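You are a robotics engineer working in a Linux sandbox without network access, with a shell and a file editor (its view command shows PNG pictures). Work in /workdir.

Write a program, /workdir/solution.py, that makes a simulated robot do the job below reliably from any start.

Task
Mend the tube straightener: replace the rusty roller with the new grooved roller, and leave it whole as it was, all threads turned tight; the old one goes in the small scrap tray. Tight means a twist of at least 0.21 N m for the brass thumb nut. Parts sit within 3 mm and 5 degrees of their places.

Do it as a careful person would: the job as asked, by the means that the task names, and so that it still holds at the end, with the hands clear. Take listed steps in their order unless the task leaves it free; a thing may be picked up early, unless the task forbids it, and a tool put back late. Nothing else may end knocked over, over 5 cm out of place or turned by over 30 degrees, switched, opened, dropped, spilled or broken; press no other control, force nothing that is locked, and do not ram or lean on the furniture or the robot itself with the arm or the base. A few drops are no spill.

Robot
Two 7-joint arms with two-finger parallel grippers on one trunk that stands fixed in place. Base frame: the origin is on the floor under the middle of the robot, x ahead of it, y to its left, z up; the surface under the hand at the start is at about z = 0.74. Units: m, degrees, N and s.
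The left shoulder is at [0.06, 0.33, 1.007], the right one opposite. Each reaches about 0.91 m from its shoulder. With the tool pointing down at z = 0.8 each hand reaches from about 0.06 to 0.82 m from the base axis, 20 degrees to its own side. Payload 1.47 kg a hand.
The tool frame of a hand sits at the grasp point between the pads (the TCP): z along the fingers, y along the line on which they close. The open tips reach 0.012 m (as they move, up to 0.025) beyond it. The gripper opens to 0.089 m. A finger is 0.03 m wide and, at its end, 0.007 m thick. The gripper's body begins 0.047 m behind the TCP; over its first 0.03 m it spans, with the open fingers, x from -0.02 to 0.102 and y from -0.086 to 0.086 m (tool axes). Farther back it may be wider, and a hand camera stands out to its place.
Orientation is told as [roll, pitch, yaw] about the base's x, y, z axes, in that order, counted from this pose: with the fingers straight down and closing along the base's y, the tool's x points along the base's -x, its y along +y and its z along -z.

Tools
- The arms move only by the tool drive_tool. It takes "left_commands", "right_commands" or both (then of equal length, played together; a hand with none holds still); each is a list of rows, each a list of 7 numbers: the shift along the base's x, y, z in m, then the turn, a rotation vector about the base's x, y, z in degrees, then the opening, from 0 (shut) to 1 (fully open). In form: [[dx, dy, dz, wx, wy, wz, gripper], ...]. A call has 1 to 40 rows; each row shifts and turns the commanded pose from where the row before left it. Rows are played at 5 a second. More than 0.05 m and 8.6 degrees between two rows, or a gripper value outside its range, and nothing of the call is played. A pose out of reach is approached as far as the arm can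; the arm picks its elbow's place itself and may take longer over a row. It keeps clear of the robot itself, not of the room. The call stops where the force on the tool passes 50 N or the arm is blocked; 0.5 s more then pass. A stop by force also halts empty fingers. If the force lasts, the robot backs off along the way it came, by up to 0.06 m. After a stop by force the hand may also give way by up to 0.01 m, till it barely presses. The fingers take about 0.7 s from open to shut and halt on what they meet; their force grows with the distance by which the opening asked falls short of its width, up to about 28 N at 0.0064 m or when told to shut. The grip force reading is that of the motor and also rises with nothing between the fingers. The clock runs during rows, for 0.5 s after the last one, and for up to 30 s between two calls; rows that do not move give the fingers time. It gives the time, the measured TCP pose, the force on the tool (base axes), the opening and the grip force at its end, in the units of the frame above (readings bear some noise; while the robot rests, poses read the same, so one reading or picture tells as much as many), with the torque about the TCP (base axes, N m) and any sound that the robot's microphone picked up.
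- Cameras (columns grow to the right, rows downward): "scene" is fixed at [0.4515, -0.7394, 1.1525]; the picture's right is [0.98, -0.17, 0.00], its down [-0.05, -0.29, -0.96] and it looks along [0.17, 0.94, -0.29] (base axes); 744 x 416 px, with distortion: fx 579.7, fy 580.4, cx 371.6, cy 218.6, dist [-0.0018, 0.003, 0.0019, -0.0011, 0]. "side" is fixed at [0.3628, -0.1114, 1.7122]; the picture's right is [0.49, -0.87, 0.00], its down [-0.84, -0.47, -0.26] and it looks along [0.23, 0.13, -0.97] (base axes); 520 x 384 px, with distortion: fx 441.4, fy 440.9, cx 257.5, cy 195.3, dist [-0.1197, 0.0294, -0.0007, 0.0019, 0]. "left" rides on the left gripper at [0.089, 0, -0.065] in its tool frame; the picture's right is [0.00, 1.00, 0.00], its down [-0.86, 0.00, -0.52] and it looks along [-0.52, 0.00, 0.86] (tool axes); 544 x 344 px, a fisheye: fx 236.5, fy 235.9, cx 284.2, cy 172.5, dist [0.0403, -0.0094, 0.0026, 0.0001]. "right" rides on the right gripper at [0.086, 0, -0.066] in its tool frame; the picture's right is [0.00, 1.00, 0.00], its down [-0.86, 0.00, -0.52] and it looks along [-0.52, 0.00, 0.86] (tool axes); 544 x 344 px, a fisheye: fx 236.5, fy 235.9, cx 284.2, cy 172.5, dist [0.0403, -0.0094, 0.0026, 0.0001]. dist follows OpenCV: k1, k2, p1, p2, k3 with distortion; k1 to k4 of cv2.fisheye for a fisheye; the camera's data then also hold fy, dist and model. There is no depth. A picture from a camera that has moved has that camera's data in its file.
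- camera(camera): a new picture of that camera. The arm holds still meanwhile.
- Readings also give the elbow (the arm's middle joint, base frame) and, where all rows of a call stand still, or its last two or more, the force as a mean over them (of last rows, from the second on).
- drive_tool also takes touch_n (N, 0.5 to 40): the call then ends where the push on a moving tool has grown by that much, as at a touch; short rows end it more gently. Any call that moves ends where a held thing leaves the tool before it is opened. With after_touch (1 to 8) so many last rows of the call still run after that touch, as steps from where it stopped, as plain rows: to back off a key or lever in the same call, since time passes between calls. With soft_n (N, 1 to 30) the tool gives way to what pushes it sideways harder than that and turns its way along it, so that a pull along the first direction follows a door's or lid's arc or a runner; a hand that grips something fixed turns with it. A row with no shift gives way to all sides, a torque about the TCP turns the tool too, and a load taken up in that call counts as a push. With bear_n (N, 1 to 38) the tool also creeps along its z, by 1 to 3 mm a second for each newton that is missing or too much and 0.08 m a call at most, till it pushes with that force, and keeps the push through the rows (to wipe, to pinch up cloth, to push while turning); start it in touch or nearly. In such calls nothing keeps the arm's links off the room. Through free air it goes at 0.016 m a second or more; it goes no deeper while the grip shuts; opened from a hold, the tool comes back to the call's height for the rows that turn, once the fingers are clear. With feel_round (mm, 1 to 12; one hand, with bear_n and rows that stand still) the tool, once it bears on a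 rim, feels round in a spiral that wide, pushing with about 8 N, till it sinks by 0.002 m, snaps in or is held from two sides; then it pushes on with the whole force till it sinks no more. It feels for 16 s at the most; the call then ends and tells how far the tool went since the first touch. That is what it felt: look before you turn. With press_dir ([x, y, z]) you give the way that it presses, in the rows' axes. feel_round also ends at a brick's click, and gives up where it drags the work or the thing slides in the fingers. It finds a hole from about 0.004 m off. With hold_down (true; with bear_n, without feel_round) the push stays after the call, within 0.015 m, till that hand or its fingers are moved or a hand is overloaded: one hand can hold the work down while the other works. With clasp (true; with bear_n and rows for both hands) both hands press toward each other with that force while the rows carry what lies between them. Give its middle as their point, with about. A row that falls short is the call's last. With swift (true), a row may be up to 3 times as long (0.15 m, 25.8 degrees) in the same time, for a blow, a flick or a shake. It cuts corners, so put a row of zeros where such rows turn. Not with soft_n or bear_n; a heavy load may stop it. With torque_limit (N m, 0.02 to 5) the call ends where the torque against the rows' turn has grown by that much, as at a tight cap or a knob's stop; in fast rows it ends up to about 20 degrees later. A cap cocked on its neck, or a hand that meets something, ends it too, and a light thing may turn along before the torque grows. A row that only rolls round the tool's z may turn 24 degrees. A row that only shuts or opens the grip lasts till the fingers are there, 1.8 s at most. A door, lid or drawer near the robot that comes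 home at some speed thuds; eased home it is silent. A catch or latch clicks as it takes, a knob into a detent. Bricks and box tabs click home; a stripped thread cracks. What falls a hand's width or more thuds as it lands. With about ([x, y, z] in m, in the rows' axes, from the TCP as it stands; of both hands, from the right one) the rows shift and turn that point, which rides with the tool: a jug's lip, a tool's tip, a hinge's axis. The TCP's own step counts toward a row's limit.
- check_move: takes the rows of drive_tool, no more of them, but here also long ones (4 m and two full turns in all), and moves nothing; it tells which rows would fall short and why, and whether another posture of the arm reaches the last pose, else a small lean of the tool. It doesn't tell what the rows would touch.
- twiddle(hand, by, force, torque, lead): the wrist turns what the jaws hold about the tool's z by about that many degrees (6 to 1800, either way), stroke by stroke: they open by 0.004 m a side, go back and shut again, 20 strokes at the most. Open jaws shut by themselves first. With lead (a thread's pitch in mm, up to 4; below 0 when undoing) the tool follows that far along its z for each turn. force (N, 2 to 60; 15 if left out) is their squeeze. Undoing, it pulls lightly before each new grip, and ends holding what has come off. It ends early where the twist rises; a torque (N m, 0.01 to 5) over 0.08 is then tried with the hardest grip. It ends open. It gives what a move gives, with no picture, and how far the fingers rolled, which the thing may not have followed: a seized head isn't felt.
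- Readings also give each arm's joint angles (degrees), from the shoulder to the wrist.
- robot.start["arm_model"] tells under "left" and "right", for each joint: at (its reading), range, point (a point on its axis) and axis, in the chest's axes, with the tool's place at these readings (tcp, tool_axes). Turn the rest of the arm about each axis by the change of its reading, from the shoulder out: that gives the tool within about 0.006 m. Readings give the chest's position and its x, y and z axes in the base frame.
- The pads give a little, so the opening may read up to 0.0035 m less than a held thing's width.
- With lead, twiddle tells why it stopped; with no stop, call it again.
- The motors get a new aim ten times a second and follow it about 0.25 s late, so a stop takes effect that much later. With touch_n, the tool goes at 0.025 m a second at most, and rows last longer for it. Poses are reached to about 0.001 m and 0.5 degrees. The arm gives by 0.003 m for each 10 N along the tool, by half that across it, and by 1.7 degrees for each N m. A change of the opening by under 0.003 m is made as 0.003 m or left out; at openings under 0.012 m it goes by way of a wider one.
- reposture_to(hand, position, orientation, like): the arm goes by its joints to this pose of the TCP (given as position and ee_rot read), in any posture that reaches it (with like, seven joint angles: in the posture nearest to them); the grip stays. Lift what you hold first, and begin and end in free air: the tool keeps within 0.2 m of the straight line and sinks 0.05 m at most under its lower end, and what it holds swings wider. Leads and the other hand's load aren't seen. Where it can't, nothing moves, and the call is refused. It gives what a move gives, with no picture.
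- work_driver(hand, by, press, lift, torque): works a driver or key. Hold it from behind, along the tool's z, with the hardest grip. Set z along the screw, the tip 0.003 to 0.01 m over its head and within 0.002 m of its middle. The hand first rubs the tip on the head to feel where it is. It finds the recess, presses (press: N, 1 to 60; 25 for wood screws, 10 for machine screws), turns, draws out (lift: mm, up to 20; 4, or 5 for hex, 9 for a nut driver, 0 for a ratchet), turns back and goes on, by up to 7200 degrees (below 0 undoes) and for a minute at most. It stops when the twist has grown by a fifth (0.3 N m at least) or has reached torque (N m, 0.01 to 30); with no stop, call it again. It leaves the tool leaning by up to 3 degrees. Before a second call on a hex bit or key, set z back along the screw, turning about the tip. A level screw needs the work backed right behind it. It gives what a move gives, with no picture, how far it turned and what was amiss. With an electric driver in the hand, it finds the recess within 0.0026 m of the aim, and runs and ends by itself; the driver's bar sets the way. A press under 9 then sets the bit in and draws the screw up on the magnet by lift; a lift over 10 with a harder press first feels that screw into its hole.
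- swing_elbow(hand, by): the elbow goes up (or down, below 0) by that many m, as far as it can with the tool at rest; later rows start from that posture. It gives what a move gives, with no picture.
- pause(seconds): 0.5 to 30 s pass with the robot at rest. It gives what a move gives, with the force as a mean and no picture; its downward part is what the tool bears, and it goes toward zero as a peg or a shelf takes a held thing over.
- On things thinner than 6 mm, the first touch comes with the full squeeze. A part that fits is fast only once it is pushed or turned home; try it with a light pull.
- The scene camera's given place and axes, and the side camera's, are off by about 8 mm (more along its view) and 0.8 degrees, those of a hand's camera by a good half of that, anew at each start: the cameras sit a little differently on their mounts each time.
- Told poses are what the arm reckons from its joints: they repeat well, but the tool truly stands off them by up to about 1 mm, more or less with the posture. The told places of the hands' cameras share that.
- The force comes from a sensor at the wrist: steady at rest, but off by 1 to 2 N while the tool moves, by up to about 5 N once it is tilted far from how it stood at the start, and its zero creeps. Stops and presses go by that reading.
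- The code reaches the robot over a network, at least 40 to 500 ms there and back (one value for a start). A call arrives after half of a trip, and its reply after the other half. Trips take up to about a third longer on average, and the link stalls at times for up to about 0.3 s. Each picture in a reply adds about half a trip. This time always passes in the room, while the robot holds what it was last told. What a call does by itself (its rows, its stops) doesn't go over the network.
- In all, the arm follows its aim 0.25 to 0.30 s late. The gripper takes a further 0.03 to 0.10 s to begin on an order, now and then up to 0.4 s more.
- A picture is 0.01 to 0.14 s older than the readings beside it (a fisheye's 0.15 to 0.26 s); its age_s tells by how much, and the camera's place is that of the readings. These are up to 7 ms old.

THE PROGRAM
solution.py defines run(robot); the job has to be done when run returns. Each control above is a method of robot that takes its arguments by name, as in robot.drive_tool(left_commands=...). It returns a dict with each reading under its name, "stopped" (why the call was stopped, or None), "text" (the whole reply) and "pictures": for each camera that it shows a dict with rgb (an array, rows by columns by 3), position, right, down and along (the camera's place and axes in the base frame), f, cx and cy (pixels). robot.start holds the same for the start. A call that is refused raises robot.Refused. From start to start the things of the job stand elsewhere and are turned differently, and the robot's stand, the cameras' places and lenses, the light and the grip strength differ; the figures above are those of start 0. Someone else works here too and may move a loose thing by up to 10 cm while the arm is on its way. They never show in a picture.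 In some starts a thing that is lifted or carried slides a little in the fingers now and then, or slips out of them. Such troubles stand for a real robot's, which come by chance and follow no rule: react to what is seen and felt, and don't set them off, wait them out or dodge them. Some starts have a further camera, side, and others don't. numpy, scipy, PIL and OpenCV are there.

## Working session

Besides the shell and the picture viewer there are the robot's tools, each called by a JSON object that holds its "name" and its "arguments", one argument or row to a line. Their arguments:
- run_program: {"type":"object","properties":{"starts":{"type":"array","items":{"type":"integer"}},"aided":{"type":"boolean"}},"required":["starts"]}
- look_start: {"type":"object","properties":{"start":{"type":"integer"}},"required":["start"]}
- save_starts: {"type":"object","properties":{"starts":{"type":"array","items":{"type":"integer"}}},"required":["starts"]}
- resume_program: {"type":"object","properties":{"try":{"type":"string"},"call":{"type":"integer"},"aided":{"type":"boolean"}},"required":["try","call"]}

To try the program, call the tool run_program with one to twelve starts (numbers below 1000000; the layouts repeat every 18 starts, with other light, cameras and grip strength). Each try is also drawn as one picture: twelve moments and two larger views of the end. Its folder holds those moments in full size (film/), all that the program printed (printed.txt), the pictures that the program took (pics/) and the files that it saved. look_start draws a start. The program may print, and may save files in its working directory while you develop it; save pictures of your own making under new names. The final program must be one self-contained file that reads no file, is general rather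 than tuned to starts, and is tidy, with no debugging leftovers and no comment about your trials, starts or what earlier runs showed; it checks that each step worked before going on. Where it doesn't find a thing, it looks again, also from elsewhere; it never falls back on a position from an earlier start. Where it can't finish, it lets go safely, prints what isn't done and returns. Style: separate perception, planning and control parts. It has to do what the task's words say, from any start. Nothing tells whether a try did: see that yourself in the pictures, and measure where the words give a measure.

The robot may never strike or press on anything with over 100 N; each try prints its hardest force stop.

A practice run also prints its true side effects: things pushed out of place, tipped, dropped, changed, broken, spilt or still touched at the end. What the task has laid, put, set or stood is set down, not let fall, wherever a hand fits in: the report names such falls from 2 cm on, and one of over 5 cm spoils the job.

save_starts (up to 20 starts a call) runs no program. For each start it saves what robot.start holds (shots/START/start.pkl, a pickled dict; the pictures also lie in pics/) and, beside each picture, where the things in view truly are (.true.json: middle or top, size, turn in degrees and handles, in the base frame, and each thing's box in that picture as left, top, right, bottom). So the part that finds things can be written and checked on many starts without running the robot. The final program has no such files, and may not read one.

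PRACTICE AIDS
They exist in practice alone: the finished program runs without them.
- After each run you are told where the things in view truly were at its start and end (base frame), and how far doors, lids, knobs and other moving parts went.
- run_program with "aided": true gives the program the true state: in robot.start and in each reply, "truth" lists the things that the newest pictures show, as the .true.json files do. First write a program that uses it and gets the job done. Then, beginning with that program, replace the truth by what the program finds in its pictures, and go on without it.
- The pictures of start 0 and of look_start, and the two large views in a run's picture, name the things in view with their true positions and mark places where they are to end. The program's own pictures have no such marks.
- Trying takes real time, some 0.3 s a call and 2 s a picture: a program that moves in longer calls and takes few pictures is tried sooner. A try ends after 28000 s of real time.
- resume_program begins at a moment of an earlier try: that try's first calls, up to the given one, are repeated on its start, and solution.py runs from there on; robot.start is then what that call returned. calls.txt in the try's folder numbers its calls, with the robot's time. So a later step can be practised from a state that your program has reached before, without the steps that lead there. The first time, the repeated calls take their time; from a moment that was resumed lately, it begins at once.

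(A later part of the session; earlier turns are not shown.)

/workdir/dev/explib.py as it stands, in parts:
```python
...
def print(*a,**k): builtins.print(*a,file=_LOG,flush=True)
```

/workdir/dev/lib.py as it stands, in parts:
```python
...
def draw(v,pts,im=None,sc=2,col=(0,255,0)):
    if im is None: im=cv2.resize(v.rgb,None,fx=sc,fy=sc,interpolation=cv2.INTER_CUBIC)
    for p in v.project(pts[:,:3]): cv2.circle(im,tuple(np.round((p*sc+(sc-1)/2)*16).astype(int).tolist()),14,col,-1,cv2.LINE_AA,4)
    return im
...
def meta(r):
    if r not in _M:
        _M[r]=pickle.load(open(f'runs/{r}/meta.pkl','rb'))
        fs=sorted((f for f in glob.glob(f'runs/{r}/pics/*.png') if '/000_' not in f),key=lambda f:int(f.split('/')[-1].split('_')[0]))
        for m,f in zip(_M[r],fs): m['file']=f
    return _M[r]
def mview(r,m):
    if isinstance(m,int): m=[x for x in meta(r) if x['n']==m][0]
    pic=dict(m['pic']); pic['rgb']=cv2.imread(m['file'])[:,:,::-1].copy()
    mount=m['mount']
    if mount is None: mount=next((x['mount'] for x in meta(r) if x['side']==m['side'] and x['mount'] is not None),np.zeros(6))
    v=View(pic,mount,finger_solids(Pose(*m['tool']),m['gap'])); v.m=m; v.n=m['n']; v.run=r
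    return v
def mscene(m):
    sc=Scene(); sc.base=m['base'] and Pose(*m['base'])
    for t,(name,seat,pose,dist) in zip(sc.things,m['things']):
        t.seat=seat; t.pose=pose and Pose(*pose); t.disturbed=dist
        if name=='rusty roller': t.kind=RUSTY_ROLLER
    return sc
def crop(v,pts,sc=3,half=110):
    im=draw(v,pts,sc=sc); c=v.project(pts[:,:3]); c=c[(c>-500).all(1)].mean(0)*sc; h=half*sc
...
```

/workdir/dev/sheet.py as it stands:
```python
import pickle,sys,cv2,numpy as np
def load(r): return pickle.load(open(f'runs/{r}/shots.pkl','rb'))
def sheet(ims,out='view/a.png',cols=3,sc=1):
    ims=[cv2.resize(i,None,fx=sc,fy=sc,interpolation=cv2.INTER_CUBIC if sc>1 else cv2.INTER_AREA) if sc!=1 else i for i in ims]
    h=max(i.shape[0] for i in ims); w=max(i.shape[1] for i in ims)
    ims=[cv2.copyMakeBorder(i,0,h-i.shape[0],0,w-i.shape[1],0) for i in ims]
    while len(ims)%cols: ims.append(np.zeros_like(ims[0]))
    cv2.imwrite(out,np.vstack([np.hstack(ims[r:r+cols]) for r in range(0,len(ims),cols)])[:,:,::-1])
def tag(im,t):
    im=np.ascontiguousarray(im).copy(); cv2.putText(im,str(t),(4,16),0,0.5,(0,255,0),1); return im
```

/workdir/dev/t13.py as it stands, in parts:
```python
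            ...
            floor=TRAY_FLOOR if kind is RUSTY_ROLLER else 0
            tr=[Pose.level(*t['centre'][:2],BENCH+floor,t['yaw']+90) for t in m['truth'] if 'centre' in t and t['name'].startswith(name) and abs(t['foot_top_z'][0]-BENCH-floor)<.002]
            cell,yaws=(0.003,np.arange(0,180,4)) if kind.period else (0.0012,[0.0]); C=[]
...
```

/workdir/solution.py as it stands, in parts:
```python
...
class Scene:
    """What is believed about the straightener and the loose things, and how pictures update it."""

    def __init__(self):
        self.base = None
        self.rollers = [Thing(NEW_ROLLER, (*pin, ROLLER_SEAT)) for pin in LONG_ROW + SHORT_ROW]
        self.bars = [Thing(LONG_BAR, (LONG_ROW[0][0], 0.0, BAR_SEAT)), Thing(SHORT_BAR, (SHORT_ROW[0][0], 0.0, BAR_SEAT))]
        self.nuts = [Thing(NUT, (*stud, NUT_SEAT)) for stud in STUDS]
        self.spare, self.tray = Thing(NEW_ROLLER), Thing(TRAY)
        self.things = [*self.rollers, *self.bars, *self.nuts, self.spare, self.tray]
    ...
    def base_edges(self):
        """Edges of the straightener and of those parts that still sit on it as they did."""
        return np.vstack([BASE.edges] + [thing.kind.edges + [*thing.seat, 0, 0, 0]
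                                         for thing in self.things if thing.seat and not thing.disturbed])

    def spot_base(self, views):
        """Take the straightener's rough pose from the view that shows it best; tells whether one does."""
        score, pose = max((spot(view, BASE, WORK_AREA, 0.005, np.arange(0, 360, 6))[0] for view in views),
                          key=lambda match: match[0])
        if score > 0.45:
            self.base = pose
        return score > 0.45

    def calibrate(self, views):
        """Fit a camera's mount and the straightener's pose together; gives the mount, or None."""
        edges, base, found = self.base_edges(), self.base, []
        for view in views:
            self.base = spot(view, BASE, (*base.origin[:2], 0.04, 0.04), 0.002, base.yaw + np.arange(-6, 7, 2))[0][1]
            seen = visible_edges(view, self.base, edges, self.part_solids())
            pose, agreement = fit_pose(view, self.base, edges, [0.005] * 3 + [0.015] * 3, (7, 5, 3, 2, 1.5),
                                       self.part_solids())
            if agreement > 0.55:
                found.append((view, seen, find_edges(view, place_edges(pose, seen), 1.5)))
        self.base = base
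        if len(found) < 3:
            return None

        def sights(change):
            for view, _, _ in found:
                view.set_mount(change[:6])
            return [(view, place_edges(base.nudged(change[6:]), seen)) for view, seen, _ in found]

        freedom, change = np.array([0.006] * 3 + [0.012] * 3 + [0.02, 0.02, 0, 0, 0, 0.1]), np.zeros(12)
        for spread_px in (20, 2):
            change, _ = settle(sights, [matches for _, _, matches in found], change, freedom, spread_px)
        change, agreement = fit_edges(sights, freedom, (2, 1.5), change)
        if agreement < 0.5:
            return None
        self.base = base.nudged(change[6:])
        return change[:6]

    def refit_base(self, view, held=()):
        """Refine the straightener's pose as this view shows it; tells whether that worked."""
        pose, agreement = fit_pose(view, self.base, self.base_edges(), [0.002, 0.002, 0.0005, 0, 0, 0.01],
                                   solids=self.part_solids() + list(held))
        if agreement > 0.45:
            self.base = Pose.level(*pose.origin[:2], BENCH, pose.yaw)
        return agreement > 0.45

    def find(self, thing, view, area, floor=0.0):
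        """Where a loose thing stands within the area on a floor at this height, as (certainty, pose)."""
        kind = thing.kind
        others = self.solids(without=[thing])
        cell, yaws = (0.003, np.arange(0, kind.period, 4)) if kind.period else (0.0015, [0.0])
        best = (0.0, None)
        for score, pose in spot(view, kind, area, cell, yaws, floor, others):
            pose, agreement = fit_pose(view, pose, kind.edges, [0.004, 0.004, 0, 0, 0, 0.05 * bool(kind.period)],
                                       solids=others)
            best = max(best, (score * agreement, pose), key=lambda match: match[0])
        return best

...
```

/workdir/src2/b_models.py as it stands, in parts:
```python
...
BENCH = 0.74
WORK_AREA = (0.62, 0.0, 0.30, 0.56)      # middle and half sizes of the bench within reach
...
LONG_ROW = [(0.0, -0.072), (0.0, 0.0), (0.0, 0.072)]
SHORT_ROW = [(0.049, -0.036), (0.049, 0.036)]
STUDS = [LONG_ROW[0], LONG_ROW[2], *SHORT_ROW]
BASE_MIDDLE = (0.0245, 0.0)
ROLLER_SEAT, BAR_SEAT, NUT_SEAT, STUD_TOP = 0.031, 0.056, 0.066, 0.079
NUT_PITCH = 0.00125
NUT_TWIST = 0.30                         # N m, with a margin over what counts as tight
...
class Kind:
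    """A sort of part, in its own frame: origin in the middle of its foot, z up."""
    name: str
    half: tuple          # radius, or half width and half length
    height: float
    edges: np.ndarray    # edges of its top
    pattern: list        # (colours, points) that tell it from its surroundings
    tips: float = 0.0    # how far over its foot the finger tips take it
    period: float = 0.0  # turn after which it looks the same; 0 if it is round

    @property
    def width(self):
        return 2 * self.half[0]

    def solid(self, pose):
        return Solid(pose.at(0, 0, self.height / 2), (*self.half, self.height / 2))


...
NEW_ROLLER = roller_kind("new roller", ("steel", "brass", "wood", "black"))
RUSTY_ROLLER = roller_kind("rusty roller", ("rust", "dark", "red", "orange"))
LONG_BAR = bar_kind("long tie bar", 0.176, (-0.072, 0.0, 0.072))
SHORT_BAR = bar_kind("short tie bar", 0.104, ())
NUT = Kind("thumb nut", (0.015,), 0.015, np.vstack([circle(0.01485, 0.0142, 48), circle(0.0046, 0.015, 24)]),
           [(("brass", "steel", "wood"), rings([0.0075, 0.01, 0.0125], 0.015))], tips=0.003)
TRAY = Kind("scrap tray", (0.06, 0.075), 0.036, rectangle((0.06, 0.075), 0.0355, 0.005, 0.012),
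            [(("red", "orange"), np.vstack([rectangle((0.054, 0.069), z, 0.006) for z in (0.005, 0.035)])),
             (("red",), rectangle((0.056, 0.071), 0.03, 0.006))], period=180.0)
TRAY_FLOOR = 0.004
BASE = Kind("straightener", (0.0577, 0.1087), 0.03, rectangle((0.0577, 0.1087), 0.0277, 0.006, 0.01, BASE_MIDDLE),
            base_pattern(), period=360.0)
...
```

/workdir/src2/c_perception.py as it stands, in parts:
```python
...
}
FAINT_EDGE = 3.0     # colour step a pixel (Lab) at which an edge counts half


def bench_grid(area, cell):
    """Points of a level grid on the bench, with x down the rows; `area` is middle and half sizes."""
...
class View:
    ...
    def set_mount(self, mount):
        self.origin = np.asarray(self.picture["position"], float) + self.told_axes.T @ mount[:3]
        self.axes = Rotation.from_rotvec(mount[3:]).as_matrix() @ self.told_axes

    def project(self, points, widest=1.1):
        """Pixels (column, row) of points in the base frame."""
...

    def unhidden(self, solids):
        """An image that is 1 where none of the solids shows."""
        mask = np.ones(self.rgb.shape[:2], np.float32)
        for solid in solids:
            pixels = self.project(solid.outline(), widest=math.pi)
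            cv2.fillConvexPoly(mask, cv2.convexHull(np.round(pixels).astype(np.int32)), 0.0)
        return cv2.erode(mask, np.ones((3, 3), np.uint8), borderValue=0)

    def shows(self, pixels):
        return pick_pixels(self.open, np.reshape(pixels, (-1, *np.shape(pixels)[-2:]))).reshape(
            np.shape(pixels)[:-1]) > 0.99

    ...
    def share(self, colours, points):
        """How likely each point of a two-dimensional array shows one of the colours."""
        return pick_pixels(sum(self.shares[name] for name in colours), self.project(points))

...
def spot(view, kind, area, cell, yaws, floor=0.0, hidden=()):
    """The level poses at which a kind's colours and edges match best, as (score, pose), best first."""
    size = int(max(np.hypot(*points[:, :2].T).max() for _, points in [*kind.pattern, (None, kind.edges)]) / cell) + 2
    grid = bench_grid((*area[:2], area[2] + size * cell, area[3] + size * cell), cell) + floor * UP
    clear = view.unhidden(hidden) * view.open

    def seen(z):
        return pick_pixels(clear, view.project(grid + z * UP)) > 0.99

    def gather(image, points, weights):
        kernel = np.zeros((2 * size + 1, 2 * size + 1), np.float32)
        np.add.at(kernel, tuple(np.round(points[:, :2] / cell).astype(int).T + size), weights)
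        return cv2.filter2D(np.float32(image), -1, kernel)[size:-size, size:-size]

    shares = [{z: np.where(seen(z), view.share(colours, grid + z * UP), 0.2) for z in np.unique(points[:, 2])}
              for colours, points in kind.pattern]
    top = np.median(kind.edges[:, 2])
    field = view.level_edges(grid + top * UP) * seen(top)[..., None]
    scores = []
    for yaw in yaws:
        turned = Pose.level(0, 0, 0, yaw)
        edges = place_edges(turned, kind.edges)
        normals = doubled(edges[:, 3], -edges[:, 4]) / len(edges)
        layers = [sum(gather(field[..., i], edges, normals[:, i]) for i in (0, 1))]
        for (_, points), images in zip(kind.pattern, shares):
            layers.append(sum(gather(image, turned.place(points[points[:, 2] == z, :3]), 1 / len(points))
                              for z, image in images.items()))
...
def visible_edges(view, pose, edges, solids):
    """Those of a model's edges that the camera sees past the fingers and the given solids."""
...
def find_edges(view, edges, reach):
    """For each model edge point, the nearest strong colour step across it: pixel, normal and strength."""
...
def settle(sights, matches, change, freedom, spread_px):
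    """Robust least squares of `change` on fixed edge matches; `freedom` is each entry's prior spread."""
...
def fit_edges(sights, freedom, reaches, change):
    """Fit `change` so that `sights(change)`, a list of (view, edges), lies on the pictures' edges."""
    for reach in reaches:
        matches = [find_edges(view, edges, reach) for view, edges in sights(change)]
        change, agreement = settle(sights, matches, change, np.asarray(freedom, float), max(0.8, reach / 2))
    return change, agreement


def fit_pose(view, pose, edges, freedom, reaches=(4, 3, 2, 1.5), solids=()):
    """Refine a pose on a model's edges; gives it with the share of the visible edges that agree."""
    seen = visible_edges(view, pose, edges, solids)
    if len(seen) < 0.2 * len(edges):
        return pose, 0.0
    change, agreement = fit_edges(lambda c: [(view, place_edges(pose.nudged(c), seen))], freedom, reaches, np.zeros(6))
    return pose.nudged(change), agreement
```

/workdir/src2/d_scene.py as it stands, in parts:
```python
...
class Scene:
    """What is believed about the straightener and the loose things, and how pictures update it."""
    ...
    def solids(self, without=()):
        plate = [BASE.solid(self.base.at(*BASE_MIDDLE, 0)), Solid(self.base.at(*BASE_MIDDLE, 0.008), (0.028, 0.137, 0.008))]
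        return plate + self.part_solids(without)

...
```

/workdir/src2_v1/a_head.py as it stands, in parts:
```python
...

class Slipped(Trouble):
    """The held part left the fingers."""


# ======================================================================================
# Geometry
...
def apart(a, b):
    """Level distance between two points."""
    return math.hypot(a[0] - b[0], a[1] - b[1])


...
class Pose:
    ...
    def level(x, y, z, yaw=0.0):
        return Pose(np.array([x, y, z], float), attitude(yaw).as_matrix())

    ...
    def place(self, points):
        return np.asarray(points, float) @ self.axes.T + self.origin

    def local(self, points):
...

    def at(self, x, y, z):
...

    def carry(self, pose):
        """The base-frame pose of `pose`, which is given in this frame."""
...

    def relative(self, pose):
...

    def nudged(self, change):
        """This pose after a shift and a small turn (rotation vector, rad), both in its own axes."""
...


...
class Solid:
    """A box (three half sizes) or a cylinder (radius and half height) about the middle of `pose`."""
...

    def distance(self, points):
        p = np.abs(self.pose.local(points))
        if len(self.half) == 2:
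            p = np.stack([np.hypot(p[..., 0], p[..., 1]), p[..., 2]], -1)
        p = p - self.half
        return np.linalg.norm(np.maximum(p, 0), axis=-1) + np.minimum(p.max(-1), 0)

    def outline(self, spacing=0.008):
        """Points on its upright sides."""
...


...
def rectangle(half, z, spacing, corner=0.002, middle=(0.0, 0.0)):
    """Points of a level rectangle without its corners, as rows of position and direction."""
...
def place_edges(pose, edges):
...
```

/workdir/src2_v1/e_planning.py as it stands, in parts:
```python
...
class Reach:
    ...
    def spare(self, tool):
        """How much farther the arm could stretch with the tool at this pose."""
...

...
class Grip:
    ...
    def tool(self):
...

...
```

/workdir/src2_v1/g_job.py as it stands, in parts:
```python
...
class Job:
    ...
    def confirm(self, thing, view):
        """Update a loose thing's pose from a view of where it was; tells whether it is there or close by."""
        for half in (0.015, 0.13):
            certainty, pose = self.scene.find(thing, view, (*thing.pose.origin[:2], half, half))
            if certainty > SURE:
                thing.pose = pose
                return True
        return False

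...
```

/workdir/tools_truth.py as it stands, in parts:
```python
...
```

```bash
cd /workdir; python - <<'E'
s=open('src2/b_models.py').read()
s=s.replace('''             (("red",), rectangle((0.056, 0.071), 0.03, 0.006))], period=180.0)''','''             (("red",), rectangle((0.056, 0.071), 0.03, 0.006)),
             (("wood", "steel", "brass", "dark", "rust"), rectangle((0.075, 0.09), 0.018, 0.006))], period=180.0)''')
open('src2/b_models.py','w').write(s)
E
cat > dev/t9.py <<'E'
exec(open('dev/lib.py').read())
ims=[]
for r,n,k in [(62,18,TRAY),(47,6,TRAY),(66,18,TRAY),(54,25,TRAY),(64,232,NEW_ROLLER),(49,202,NUT)]:
    r=f'016_start{r}'; v=mview(r,n); M=meta(r); sc=mscene(v.m if n>40 else M[9])
    if n<=40:
        for t,s in zip(sc.things,Scene().things): t.seat=s.seat
    hid=sc.solids(without=[t for t in sc.things if not t.seat])
    cell,yaws=(0.003,np.arange(0,180,4)) if k.period else (0.0012,[0.0]); im=None
    for (s,p),col in zip(spot(v,k,WORK_AREA,cell,yaws,0,hid),[(0,255,0),(0,0,255),(255,0,255)]):
        q,a=fit_pose(v,p,k.edges,[.004,.004,0,0,0,.05*bool(k.period)],solids=hid); print(r,n,'%.2f %.2f'%(s,a),p.origin[:2]*1e3,p.yaw,q.origin[:2]*1e3,round(q.yaw))
        im=draw(v,place_edges(q,k.edges),im,col=col)
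    print([(t['centre'],t['yaw']) for t in v.m['truth'] if 'tray' in t['name']])
    ims.append(im)
sheet(ims,'view/a.png',3,.6)
E
python dev/t9.py
```

```text
016_start62 18 0.78 0.55 [542. 123.] 36.0 [542.13 123.6 ] 35
016_start62 18 0.27 0.56 [ 395. -189.] 176.0 [ 395.16 -188.08] 177
016_start62 18 0.26 0.17 [ 389. -270.] 12.0 [ 389.73 -271.55] 11
[([0.541, 0.11, 0.758], -55.0)]
016_start47 6 0.85 0.66 [518. 171.] 28.0 [515.63 166.27] 29
016_start47 6 0.32 0.58 [734. 309.] 136.0 [733.07 309.85] 137
016_start47 6 0.31 0.29 [ 860. -102.] 4.0 [ 857.51 -101.58] 5
[([0.513, 0.182, 0.758], -61.0)]
016_start66 18 0.68 0.60 [626. 141.] 176.0 [627.5  145.82] 174
016_start66 18 0.32 0.67 [ 596. -156.] -0.0 [ 593.89 -153.58] 1
016_start66 18 0.30 0.08 [389.  84.] 40.0 [388.05  83.44] 41
[([0.629, 0.128, 0.758], -96.0)]
016_start54 25 0.46 0.81 [569. 183.] 156.0 [565.23 178.43] 159
016_start54 25 0.33 0.28 [587.  60.] -0.0 [588.12  59.62] 0
016_start54 25 0.31 0.32 [ 920. -159.] 96.00000000000001 [ 921.   -158.36] 97
[([0.578, 0.206, 0.758], -112.0)]
016_start64 232 0.62 0.28 [ 504.8 -420. ] -0.0 [ 506.23 -420.75] 0
016_start64 232 0.56 0.27 [414.8 -74.4] -0.0 [415.84 -75.02] 0
016_start64 232 0.52 0.28 [543.2 300. ] -0.0 [545.62 299.5 ] 0
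[([0.655, 0.21, 0.758], -76.0)]
016_start49 202 0.83 0.45 [ 770.  -104.4] -0.0 [ 768.54 -104.53] 0
016_start49 202 0.56 0.34 [804.8 -91.2] -0.0 [805.41 -92.79] 0
016_start49 202 0.56 0.23 [512.   6.] -0.0 [510.63   7.23] 0
[([0.559, 0.255, 0.758], -81.0)]
```

View /workdir/view/a.png

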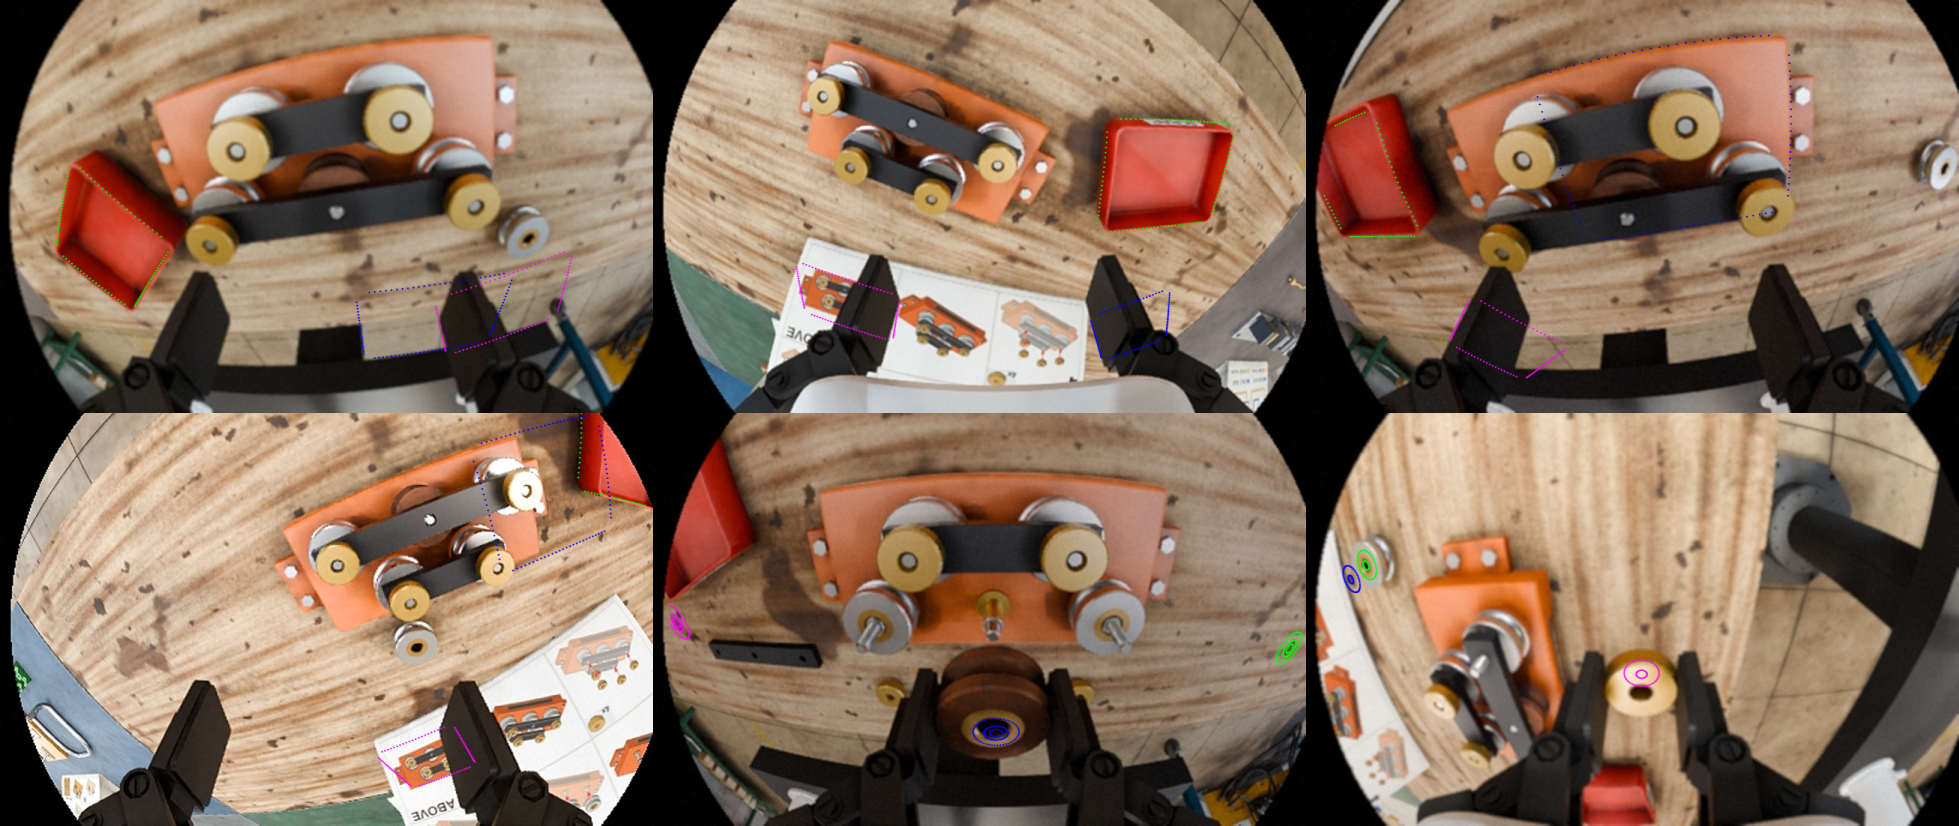

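```bash
cd /workdir; python - <<'E'
exec(open('dev/lib.py').read())
for r in sorted(glob.glob('runs/016_*')):
    r=r[5:]; M=meta(r); t=[t for m in M for t in m['truth'] if 'tray' in t['name']][0]
    c=[t for t in M[0]['truth'] if t['name']=='long tie bar'][0]
    print(r,t['size'],t['centre'],[np.round(next(x['mount'] for x in M if x['side']==s and x['mount'] is not None)*1e3,1) for s in('left','right') if any(x['side']==s and x['mount'] is not None for x in M)],[(np.array(M[i]['base'][0][:2])-c['centre'][:2])*1e3 for i in(4,8)])
E
grep -E "find scrap|calibrate view|= calibrate" runs/016_start47/log.txt | cut -c1-200
```

```text
016_start42 [0.15, 0.12, 0.036] [0.563, 0.094, 0.758] [array([ 2.1,  1.2, -1.2, -7.3, -6.4, -3.5])] [array([-0.86, -0.37]), array([0.45, 0.  ])]
016_start47 [0.15, 0.12, 0.036] [0.513, 0.182, 0.758] [array([ 0.2,  0.2, -6. ,  7. , -8.9,  8.8])] [array([-0.42,  0.48]), array([ 0.33, -0.41])]
016_start49 [0.15, 0.12, 0.036] [0.559, 0.255, 0.758] [array([ 2.1,  3.8,  3.1, -3.3, -7.4,  3.8]), array([ 2. ,  2.9, -5.2,  3.7, -0.7, -4.7])] [array([0.71, 0.78]), array([0.15, 0.28])]
016_start50 [0.15, 0.12, 0.036] [0.564, 0.247, 0.758] [array([ 5.5,  2. , -1.9, -3.2, -1.3,  4. ]), array([ 3.3,  5.8, -6.1,  1. , -7.9,  5.8])] [array([-1.11,  0.57]), array([-1.2 ,  0.12])]
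016_start52 [0.15, 0.12, 0.036] [0.63, 0.226, 0.758] [array([ 2.4,  3. , -4. ,  5.5, -0.4, -3.1]), array([-0. ,  0.3,  2.4,  4.8, -7.7, -6.8])] [array([-0.45, -0.68]), array([ 0.19, -0.45])]
016_start54 [0.15, 0.12, 0.036] [0.578, 0.206, 0.758] [array([ 1.5, -2.4,  9.8,  5.9,  8.2,  4.4]), array([ 2.3, -1.1,  5.9,  2.7, -6.1, -4.3])] [array([-0.6 , -0.83]), array([0.01, 0.28])]
016_start55 [0.15, 0.12, 0.036] [0.705, 0.113, 0.758] [array([ -0.1,   1.7, -11. ,   1.9,   2.3,   4.1]), array([ 1.8, -7.3,  1.8, -2.7,  1.8, -3.6])] [array([-0.7 , -0.48]), array([-0.08, -0.38])]
016_start56 [0.15, 0.12, 0.036] [0.654, 0.321, 0.758] [array([ 1.6,  1.8, -8.2,  1. , -9.2, -0.2]), array([  3.4,  -6.2,  -0.2,   8. , -11.6,  12.4])] [array([ 1.28, -0.61]), array([ 0.9, -0.4])]
016_start61 [0.15, 0.12, 0.036] [0.631, 0.181, 0.758] [array([ 6.4,  0.1, -0.3,  1.3,  2. , -4.8]), array([-0.8,  2.2, -8.7, -6.2, -6.2, -7.1])] [array([ 1.9 , -0.26]), array([0.16, 0.03])]
016_start62 [0.15, 0.12, 0.036] [0.541, 0.11, 0.758] [array([-0.8, -3. , -4.9,  0.1, -3.3, -9.2])] [array([-0.35,  0.55]), array([-0.02, -0.42])]
016_start64 [0.15, 0.12, 0.036] [0.655, 0.21, 0.758] [array([ 1.2, -3.6, -0.8,  5. ,  3.4, -0.9]), array([ 2.6,  1.2,  3.8,  0.1, -4. , -2.6])] [array([-1.14,  0.31]), array([-0.99, -1.38])]
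016_start66 [0.15, 0.12, 0.036] [0.629, 0.128, 0.758] [array([-5.4,  1.9, -0.1, -3.9, -8.6,  2.5])] [array([-0.24,  0.03]), array([-0.02,  0.49])]
    = calibrate -> [0.0004 0.0019 -0.0110 0.0010 -0.0042 0.0030] <0.5636 -0.0735 0.7400 y0.1 l0.0>
    = calibrate -> [0.0002 0.0002 -0.0060 0.0070 -0.0089 0.0088] <0.5643 -0.0744 0.7400 y0.0 l0.0>
  = find scrap tray view6 (0.62,0,0.3,0.56) -> (0.5751,<0.5113 0.1810 0.7400 y29.5 l0.0>)
  = find scrap tray view10 (0.62,0,0.3,0.56) -> (0.6923,<0.5127 0.1821 0.7400 y29.4 l0.0>)
  = find scrap tray view14 (0.62,0,0.3,0.56) -> (0.6218,<0.5121 0.1804 0.7400 y29.4 l0.0>)
  = find scrap tray view18 (0.62,0,0.3,0.56) -> (0.2424,<0.5003 0.2070 0.7400 y27.3 l0.0>)
  = find scrap tray view25 (0.62,0,0.3,0.56) -> (0.1587,<0.5890 -0.1224 0.7400 y0.1 l0.0>)
  = find scrap tray view29 (0.62,0,0.3,0.56) -> (0.1017,<0.5932 -0.0297 0.7400 y-0.2 l0.0>)
  = find scrap tray view33 (0.62,0,0.3,0.56) -> (0.07849,<0.5946 -0.1192 0.7400 y1.3 l0.0>)
  = find scrap tray view37 (0.62,0,0.3,0.56) -> (0.6687,<0.5136 0.1804 0.7400 y29.5 l0.0>)
    = find scrap tray view233 (0.5127,0.1821,0.015,0.015) -> (0.5378,<0.5147 0.1819 0.7400 y29.3 l0.0>)
```

```bash
cd /workdir; python - <<'E'
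s=open('src2/a_head.py').read()
s=s.replace('''

class Slipped(Trouble):
    """The held part left the fingers."""
''','')
s=s.replace('''    def distance(self, points):''','''    @property
    def top(self):
        return self.pose.origin[2] + self.half[-1]

    def distance(self, points):''')
open('src2/a_head.py','w').write(s)
s=open('src2/c_perception.py').read()
s=s.replace('''    def unhidden(self, solids):
        """An image that is 1 where none of the solids shows."""''','''    def unhidden(self, solids, level=0.0):
        """An image that is 1 where none of the solids hides, or stands on, a plane at this height."""''')
s=s.replace("self.project(solid.outline(), widest=math.pi)","self.project(np.maximum(solid.outline(), [-np.inf, -np.inf, level]), widest=math.pi)")
s=s.replace('''    clear = view.unhidden(hidden) * view.open
''','''    top = np.median(kind.edges[:, 2])
    clear = view.unhidden(hidden, BENCH + floor + top) * view.open
''').replace('''    top = np.median(kind.edges[:, 2])
    field''','''    field''')
open('src2/c_perception.py','w').write(s)
E
cat > src2/d_scene.py <<'E'


def measure_held(view, tool, kind, hold):
    """A held part's pose in the tool frame, with the share of its edges that agree.

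    Between the pads it can only slide along the tool's x and z and swing about the line on which they close.
    """
    frame = Pose(tool.place(hold.place([0, 0, kind.height])), tool.axes)
    part = frame.relative(tool.carry(hold))
    frame, agreement = fit_pose(view, frame, place_edges(part, kind.edges),
                                [0.003, 0.002, 0.0005, 0, 0.02, 0.02 * bool(kind.period)], (6, 4, 3, 2, 1.5))
    return tool.relative(frame.carry(part)), agreement


@dataclass(eq=False)
class Thing:
    """One part. It sits on the straightener's pins at `seat`, lies loose at `pose`, or is held or lost."""
    kind: Kind
    home: tuple = None       # where it belongs; like the seat, a point in the straightener's frame
    seat: tuple = None
    pose: Pose = None
    disturbed: bool = False

    @property
    def proud(self):
        """How far over its home it sits."""
        return self.seat[2] - self.home[2]


class Scene:
    """What is believed about the straightener and the loose things, and how pictures update it."""

    def __init__(self):
        def seated(kind, places, z):
            return [Thing(kind, (*place, z), (*place, z)) for place in places]

        self.base = None
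        self.rollers = seated(NEW_ROLLER, LONG_ROW + SHORT_ROW, ROLLER_SEAT)
        self.bars = seated(LONG_BAR, [LONG_ROW[1]], BAR_SEAT) + seated(SHORT_BAR, [(SHORT_ROW[0][0], 0.0)], BAR_SEAT)
        self.nuts = seated(NUT, STUDS, NUT_SEAT)
        self.spare, self.tray = Thing(NEW_ROLLER), Thing(TRAY)
        self.things = [*self.rollers, *self.bars, *self.nuts, self.spare, self.tray]

    # ---- what stands where

    def pose_of(self, thing):
        return self.base.at(*thing.seat) if thing.seat else thing.pose

    def part_solids(self, without=()):
        """The solids of all parts whose place is known; the tray counts with its floor and its four walls."""
        solids = [thing.kind.solid(self.pose_of(thing)) for thing in self.things
                  if self.pose_of(thing) and thing is not self.tray and thing not in without]
        solids += [Solid(self.base.at(*stud, STUD_TOP - 0.015), (0.004, 0.015)) for stud in STUDS]
        if self.tray.pose and self.tray not in without:
            (x, y), z = TRAY.half, TRAY.height / 2
            for side in (-1, 1):
                solids += [Solid(self.tray.pose.at(side * (x - 0.002), 0, z), (0.002, y, z)),
                           Solid(self.tray.pose.at(0, side * (y - 0.002), z), (x, 0.002, z))]
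        return solids

    def solids(self, without=()):
        feet = Solid(self.base.at(*BASE_MIDDLE, 0.008), (0.028, 0.137, 0.008))
        return [BASE.solid(self.base.at(*BASE_MIDDLE, 0)), feet] + self.part_solids(without)

    def in_tray(self, point):
        return bool(self.tray.pose) and all(np.abs(self.tray.pose.local(point)[:2]) < TRAY.half)

    # ---- the straightener

    def base_edges(self):
        """Edges of the straightener and of those parts that still sit on it as they did."""
        return np.vstack([BASE.edges] + [thing.kind.edges + [*thing.seat, 0, 0, 0]
                                         for thing in self.things if thing.seat and not thing.disturbed])

    def spot_base(self, views):
        """Take the straightener's rough pose from the view that shows it best; tells whether one does."""
        score, pose = max((spot(view, BASE, WORK_AREA, 0.005, np.arange(0, 360, 6))[0] for view in views),
                          key=lambda match: match[0])
        if score > 0.4:
            self.base = pose
        return score > 0.4

    def calibrate(self, views):
        """Fit a camera's mount and the straightener's pose together; gives the mount, or None."""
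        edges, base, found = self.base_edges(), self.base, []
        for view in views:
            self.base = spot(view, BASE, (*base.origin[:2], 0.04, 0.04), 0.002, base.yaw + np.arange(-6, 7, 2))[0][1]
            seen = visible_edges(view, self.base, edges, self.part_solids())
            pose, agreement = fit_pose(view, self.base, edges, [0.005] * 3 + [0.015] * 3, (7, 5, 3, 2, 1.5),
                                       self.part_solids())
            if agreement > AGREED:
                found.append((view, seen, find_edges(view, place_edges(pose, seen), 1.5)))
        self.base = base
        if len(found) < 3:
            return None

        def sights(change):
            for view, _, _ in found:
                view.set_mount(change[:6])
            return [(view, place_edges(base.nudged(change[6:]), seen)) for view, seen, _ in found]

        freedom, change = np.array([0.006] * 3 + [0.012] * 3 + [0.02, 0.02, 0, 0, 0, 0.1]), np.zeros(12)
        for spread_px in (20, 2):
            change, _ = settle(sights, [matches for _, _, matches in found], change, freedom, spread_px)
        change, agreement = fit_edges(sights, freedom, (2, 1.5), change)
        if agreement < AGREED:
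            return None
        self.base = base.nudged(change[6:])
        return change[:6]

    def refit_base(self, view, held=()):
        """Refine the straightener's pose as this view shows it; tells whether that worked."""
        pose, agreement = fit_pose(view, self.base, self.base_edges(), [0.002, 0.002, 0.0005, 0, 0, 0.01],
                                   solids=self.part_solids() + list(held))
        if agreement > AGREED:
            self.base = Pose.level(*pose.origin[:2], BENCH, pose.yaw)
        return agreement > AGREED

    def rusty_roller(self, views):
        """The roller on the straightener whose top is clearly the most rust-coloured, or None."""
        def rust(roller):
            pose, others = self.pose_of(roller), self.part_solids([roller])
            seen = [(view, visible_edges(view, pose, RUSTY_ROLLER.pattern[0][1], others)) for view in views]
            return np.mean([view.share(("rust",), pose.place(points[None, :, :3])).mean()
                            for view, points in seen if len(points) > 4] or [0.0])

        ranked = sorted(self.rollers, key=rust)
        return ranked[-1] if rust(ranked[-1]) > 2 * rust(ranked[-2]) else None

    # ---- single parts

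    def see_on_pins(self, thing, view):
        """Update how high a part sits on the pins of its home; tells whether it is seen there."""
        if not thing.home or any(other.seat and other.home == thing.home for other in self.things if other is not thing):
            return False
        home, others = self.base.at(*thing.home), self.part_solids([thing])
        fits = [fit_pose(view, home.at(0, 0, z), thing.kind.edges, [0.0003, 0.0003, 0.003, 0, 0, 0], (3, 2, 1.5), others)
                for z in np.arange(0.0, STUD_TOP - thing.home[2] + 0.004, 0.004)]
        pose, agreement = max(fits, key=lambda fit: fit[1])
        if agreement > AGREED:
            thing.seat, thing.pose = (*thing.home[:2], pose.origin[2] - BENCH), None
        return agreement > AGREED

    def find(self, thing, view, area, floor=0.0, held=()):
        """Where a loose thing stands within the area on a floor at this height, as (certainty, pose)."""
        kind = thing.kind
        others = [solid for solid in self.solids(without=[thing]) if solid.top > BENCH + floor + 0.002] + list(held)
        cell, yaws = (0.003, np.arange(0, kind.period, 4)) if kind.period else (0.0012, [0.0])
        best = (0.0, None)
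        for score, pose in spot(view, kind, area, cell, yaws, floor, others):
            pose, agreement = fit_pose(view, pose, kind.edges, [0.004, 0.004, 0, 0, 0, 0.05 * bool(kind.period)],
                                       solids=others)
            best = max(best, (score * agreement, pose), key=lambda match: match[0])
        return best

    def see_nearby(self, thing, view, held=()):
        """Update a loose thing's pose from a view of where it was; tells whether it is there or close by."""
        x, y, z = thing.pose.origin
        for half, needed in ((0.015, LIKELY), (0.13, SURE)):
            certainty, pose = self.find(thing, view, (x, y, half, half), z - BENCH, held)
            if certainty > needed:
                thing.pose = pose
                return True
        return False

    def see_anywhere(self, thing, views):
        """Look for a thing all over the bench, in the tray and on the straightener; tells whether it is found."""
        matches = [self.find(thing, view, WORK_AREA) for view in views]
        if thing.home:
            matches += [self.find(thing, view, (*self.base.place([*BASE_MIDDLE, 0])[:2], 0.12, 0.12), floor)
                        for view in views for floor in LEDGES]
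        certainty, pose = max(matches, key=lambda match: match[0])
        if certainty > SURE:
            thing.seat, thing.pose = None, pose
            if thing is not self.tray and self.in_tray(pose.origin):
                pose.origin[2] = BENCH + TRAY_FLOOR
        return certainty > SURE
E
python - <<'E'
s=open('/workdir/src2/c_perception.py').read()
s=s.replace('''counts half
''','''counts half
AGREED = 0.4         # share of a model's edges that must lie on the picture's
LIKELY, SURE = 0.3, 0.42     # certainty needed of a thing where it is expected, and elsewhere
''')
open('/workdir/src2/c_perception.py','w').write(s)
s=open('/workdir/src2/b_models.py').read()
s=s.replace('''NUT_PITCH =''','''LEDGES = (0.03, 0.055, 0.066)            # tops of the plate, the rollers and the bars
NUT_PITCH =''')
open('/workdir/src2/b_models.py','w').write(s)
s=open('/workdir/dev/lib.py').read()
s=s.replace("t.seat=seat; t.pose","t.seat=seat; t.pose").replace("""    return sc
""","""    sc.spare.home=sc.rollers[1].home
    return sc
""")
open('/workdir/dev/lib.py','w').write(s)
E
cat > dev/t15.py <<'E'
exec(open('dev/lib.py').read())
import json,collections
D=collections.defaultdict(list)
for r in [r[5:] for r in sorted(glob.glob('runs/016_*'))][int(sys.argv[1])::2]:
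    M=meta(r); c=[t for t in M[0]['truth'] if t['name']=='long tie bar'][0]['centre']
    for ms in (M[:4],M[4:8]):
        V=[mview(r,m) for m in ms]
        for v in V: v.set_mount(np.zeros(6))
        sc=Scene(); sc.base=Pose(*M[0]['base']); ag=[]; f0=fit_pose
        def fit_pose(*a,**k): o=f0(*a,**k); ag.append(o[1]); return o
        mt=sc.calibrate(V); fit_pose=f0; old=next((x['mount'] for x in M if x['side']==ms[0]['side'] and x['mount'] is not None),np.full(6,np.nan))
        print(r,np.array(ag),None if mt is None else (mt-old)*1e3,(sc.base.origin[:2]-c[:2])*1e3,round(sc.base.yaw,2),sc.rollers.index(sc.rusty_roller(V)))
    for m in M[8:]:
        v=mview(r,m); sc=mscene(m); tool=Pose(*m['tool']); held=[]
        if m['load'] is not None:
            k=sc.things[m['load']].kind; h0=Pose(*m['hold']); h,a=measure_held(v,tool,k,h0); p=tool.carry(h); held=[k.solid(p)]
            t=min([t for t in m['truth'] if 'centre' in t],key=lambda t:np.linalg.norm(t['centre']-p.origin))
            D['held '+k.name].append([a,*((p.place([0,0,k.height/2])-t['centre'])@tool.axes*1e3),math.degrees(math.asin(p.axes[:,2]@tool.axes[:,0]))-math.degrees(math.asin(tool.carry(h0).axes[:,2]@tool.axes[:,0]))])
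        if apart(tool.origin,c)<.09:
            p,a=fit_pose(v,sc.base,sc.base_edges(),[.002,.002,.0005,0,0,.01],solids=sc.part_solids()+held); D['base'].append([a,*(p.origin[:2]-c[:2])*1e3,p.yaw])
        if apart(tool.origin,c)<.12 and m['load'] is None:
            for t,name in ((sc.nuts[0],'brass'),(sc.nuts[1],'brass'),(sc.bars[0],'long'),(sc.spare,'')):
                home=sc.base.at(*t.home); others=sc.part_solids([t]+[sc.rollers[1]]*(t is sc.spare))
                p,a=max([fit_pose(v,home.at(0,0,z),t.kind.edges,[.0003,.0003,.003,0,0,0],(3,2,1.5),others) for z in np.arange(0,STUD_TOP-t.home[2]+.004,.004)],key=lambda f:f[1])
                tr=[x for x in m['truth'] if 'centre' in x and name in x['name'] and (name or 'roller' in x['name']) and apart(x['centre'],home.origin)<.004]
                if tr and not(t is sc.spare and sc.bars[0].seat): D['on pins '+t.kind.name].append([a,(p.origin[2]-tr[0]['foot_top_z'][0])*1e3,apart(tool.origin,home.origin)])
                elif not tr and not t.seat: D['absent '+t.kind.name].append([a])
pickle.dump(dict(D),open(f'/tmp/D{sys.argv[1]}.pkl','wb'))
E
cat > dev/t16.py <<'E'
import pickle,numpy as np
np.set_printoptions(precision=2,suppress=True,linewidth=160)
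A,B=[pickle.load(open(f'/tmp/D{i}.pkl','rb')) for i in(0,1)]
for k in sorted({*A,*B}):
    x=np.array(A.get(k,[])+B.get(k,[])); print(k,len(x),*np.percentile(x,[0,5,50,95,100],axis=0).T)
E
export OMP_NUM_THREADS=1; time (python dev/t15.py 0 & python dev/t15.py 1; wait); python dev/t16.py
```

```text
016_start47 [0.67 0.69 0.72 0.75] [nan nan nan nan nan nan] [-0.47  0.43] 0.06 1
016_start47 [0.63 0.66 0.68 0.67] [ 0.04  0.05 -0.08 -0.42  0.3  -0.09] [ 0.33 -0.39] 0.01 1
016_start50 [0.67 0.66 0.73 0.73] [-0.04 -0.01 -0.04 -0.06 -0.24  0.18] [-1.09  0.56] 0.15 1
016_start50 [0.71 0.72 0.76 0.73] [ 0.01 -0.02 -0.02  0.06  0.03  0.22] [-1.2   0.11] 0.15 1
016_start54 [0.63 0.65 0.66 0.16] [-0.19  0.22 -0.02 -1.78 -1.9   1.5 ] [-0.62 -0.78] -0.05 1
016_start54 [0.72 0.74 0.73 0.76] [ 0.02 -0.03  0.02  0.11  0.11  0.01] [0.01 0.29] -0.14 1
016_start56 [0.66 0.68 0.73 0.77] [-0.1   0.07 -0.04 -0.52 -0.72  0.47] [ 1.28 -0.63] -0.12 1
016_start56 [0.68 0.73 0.73 0.74] [ 0.03 -0.   -0.01 -0.06  0.22 -0.06] [ 0.91 -0.4 ] 0.28 1
016_start62 [0.62 0.65 0.7  0.7 ] [nan nan nan nan nan nan] [-0.35  0.53] 0.04 1
016_start62 [0.66 0.67 0.72 0.73] [-0.   -0.01 -0.03  0.03 -0.03  0.28] [-0.02 -0.42] -0.15 1
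016_start66 [0.65 0.7  0.71 0.71] [nan nan nan nan nan nan] [-0.22  0.04] 0.19 1
016_start66 [0.65 0.65 0.68 0.69] [ 0.   -0.   -0.03 -0.1   0.06 -0.08] [-0.02  0.51] -0.0 1
016_start42 [0.64 0.64 0.74 0.74] [nan nan nan nan nan nan] [-0.85 -0.38] -0.01 1
016_start42 [0.68 0.71 0.73 0.74] [-0.   -0.05 -0.01  0.26 -0.04  0.12] [ 0.46 -0.  ] 0.16 1
016_start49 [0.62 0.66 0.7  0.72] [ 0.07 -0.04 -0.    0.23  0.5  -0.45] [0.7  0.78] 0.0 1
016_start49 [0.65 0.69 0.73 0.71] [ 0.05  0.03 -0.05 -0.26  0.31 -0.21] [0.16 0.31] -0.15 1
016_start52 [0.68 0.69 0.73 0.75] [-0.06  0.   -0.02 -0.05 -0.34 -0.01] [-0.45 -0.67] 0.07 1
016_start52 [0.67 0.67 0.69 0.7 ] [-0.01  0.01 -0.01 -0.09 -0.04  0.3 ] [ 0.19 -0.44] -0.1 1
016_start55 [0.68 0.59 0.29 0.74] [ 0.   -0.04  0.    0.19  0.07 -0.25] [-0.7  -0.47] -0.22 1
016_start55 [0.66 0.69 0.73 0.74] [ 0.08  0.03 -0.02 -0.36  0.52 -0.4 ] [-0.08 -0.37] -0.03 1
016_start61 [0.68 0.65 0.73 0.75] [-0.03 -0.01 -0.03 -0.05 -0.16  0.03] [ 1.92 -0.28] 0.1 1
016_start61 [0.67 0.69 0.73 0.72] [-0.   -0.1  -0.03  0.57 -0.07  0.25] [0.17 0.03] -0.26 1
016_start64 [0.66 0.67 0.7  0.7 ] [-0.06  0.02 -0.02 -0.24 -0.33  0.25] [-1.13  0.3 ] -0.03 1
016_start64 [0.69 0.74 0.73 0.75] [ 0.06 -0.01 -0.    0.    0.3   0.2 ] [-0.99 -1.38] -0.15 1
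absent long tie bar 16 [0.17 0.19 0.24 0.27 0.28]
absent new roller 2 [0.2 0.2 0.2 0.2 0.2]
absent thumb nut 82 [0.   0.   0.13 0.27 0.38]
base 143 [0.   0.56 0.7  0.76 0.79] [-1.38 -1.24  0.09  1.21  2.23] [-1.44 -0.97 -0.17  0.65  1.15] [-0.32 -0.26 -0.03  0.19  0.34]
held long tie bar 41 [0.59 0.6  0.81 0.9  0.91] [-1.96 -1.35 -0.22  0.77  1.22] [-1.03 -0.93  0.04  0.79  0.96] [-1.2  -1.13 -0.45  0.01  0.15] [-0.21 -0.08  0.1   0.33  0.43]
held new roller 23 [0.62 0.63 0.75 0.81 0.83] [-1.99 -1.65 -0.92  0.37  0.75] [-0.83 -0.76  0.1   0.88  1.07] [-0.61 -0.6  -0.19  0.22  0.25] [-0.28 -0.15  0.51  1.65  1.66]
held rusty roller 46 [0.57 0.59 0.71 0.78 0.8 ] [-2.11 -1.72 -0.44  0.49  1.46] [-1.62 -1.11  0.39  1.27  1.76] [-1.23 -0.93 -0.41 -0.01  0.2 ] [0.25 0.42 0.79 1.24 1.45]
held thumb nut 54 [0.53 0.59 0.78 0.86 0.88] [-2.49 -1.91 -1.02  0.12  0.41] [-1.74 -1.01 -0.    0.71  0.93] [-0.91 -0.78 -0.03  0.49  0.67] [-0.06  0.21  0.59  0.98  1.11]
on pins long tie bar 46 [0.61 0.62 0.71 0.8  0.81] [-0.2  -0.13  0.56  1.75  2.81] [0.   0.   0.07 0.07 0.11]
on pins new roller 14 [0.44 0.49 0.63 0.76 0.8 ] [-1.63 -0.53  0.81  1.84  1.85] [0. 0. 0. 0. 0.]
on pins thumb nut 42 [0.   0.   0.62 0.71 0.72] [-0.35 -0.17  0.    0.81  1.43] [0.   0.   0.   0.14 0.14]
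real	1m2.369s
user	1m49.616s
sys	0m0.990s
```

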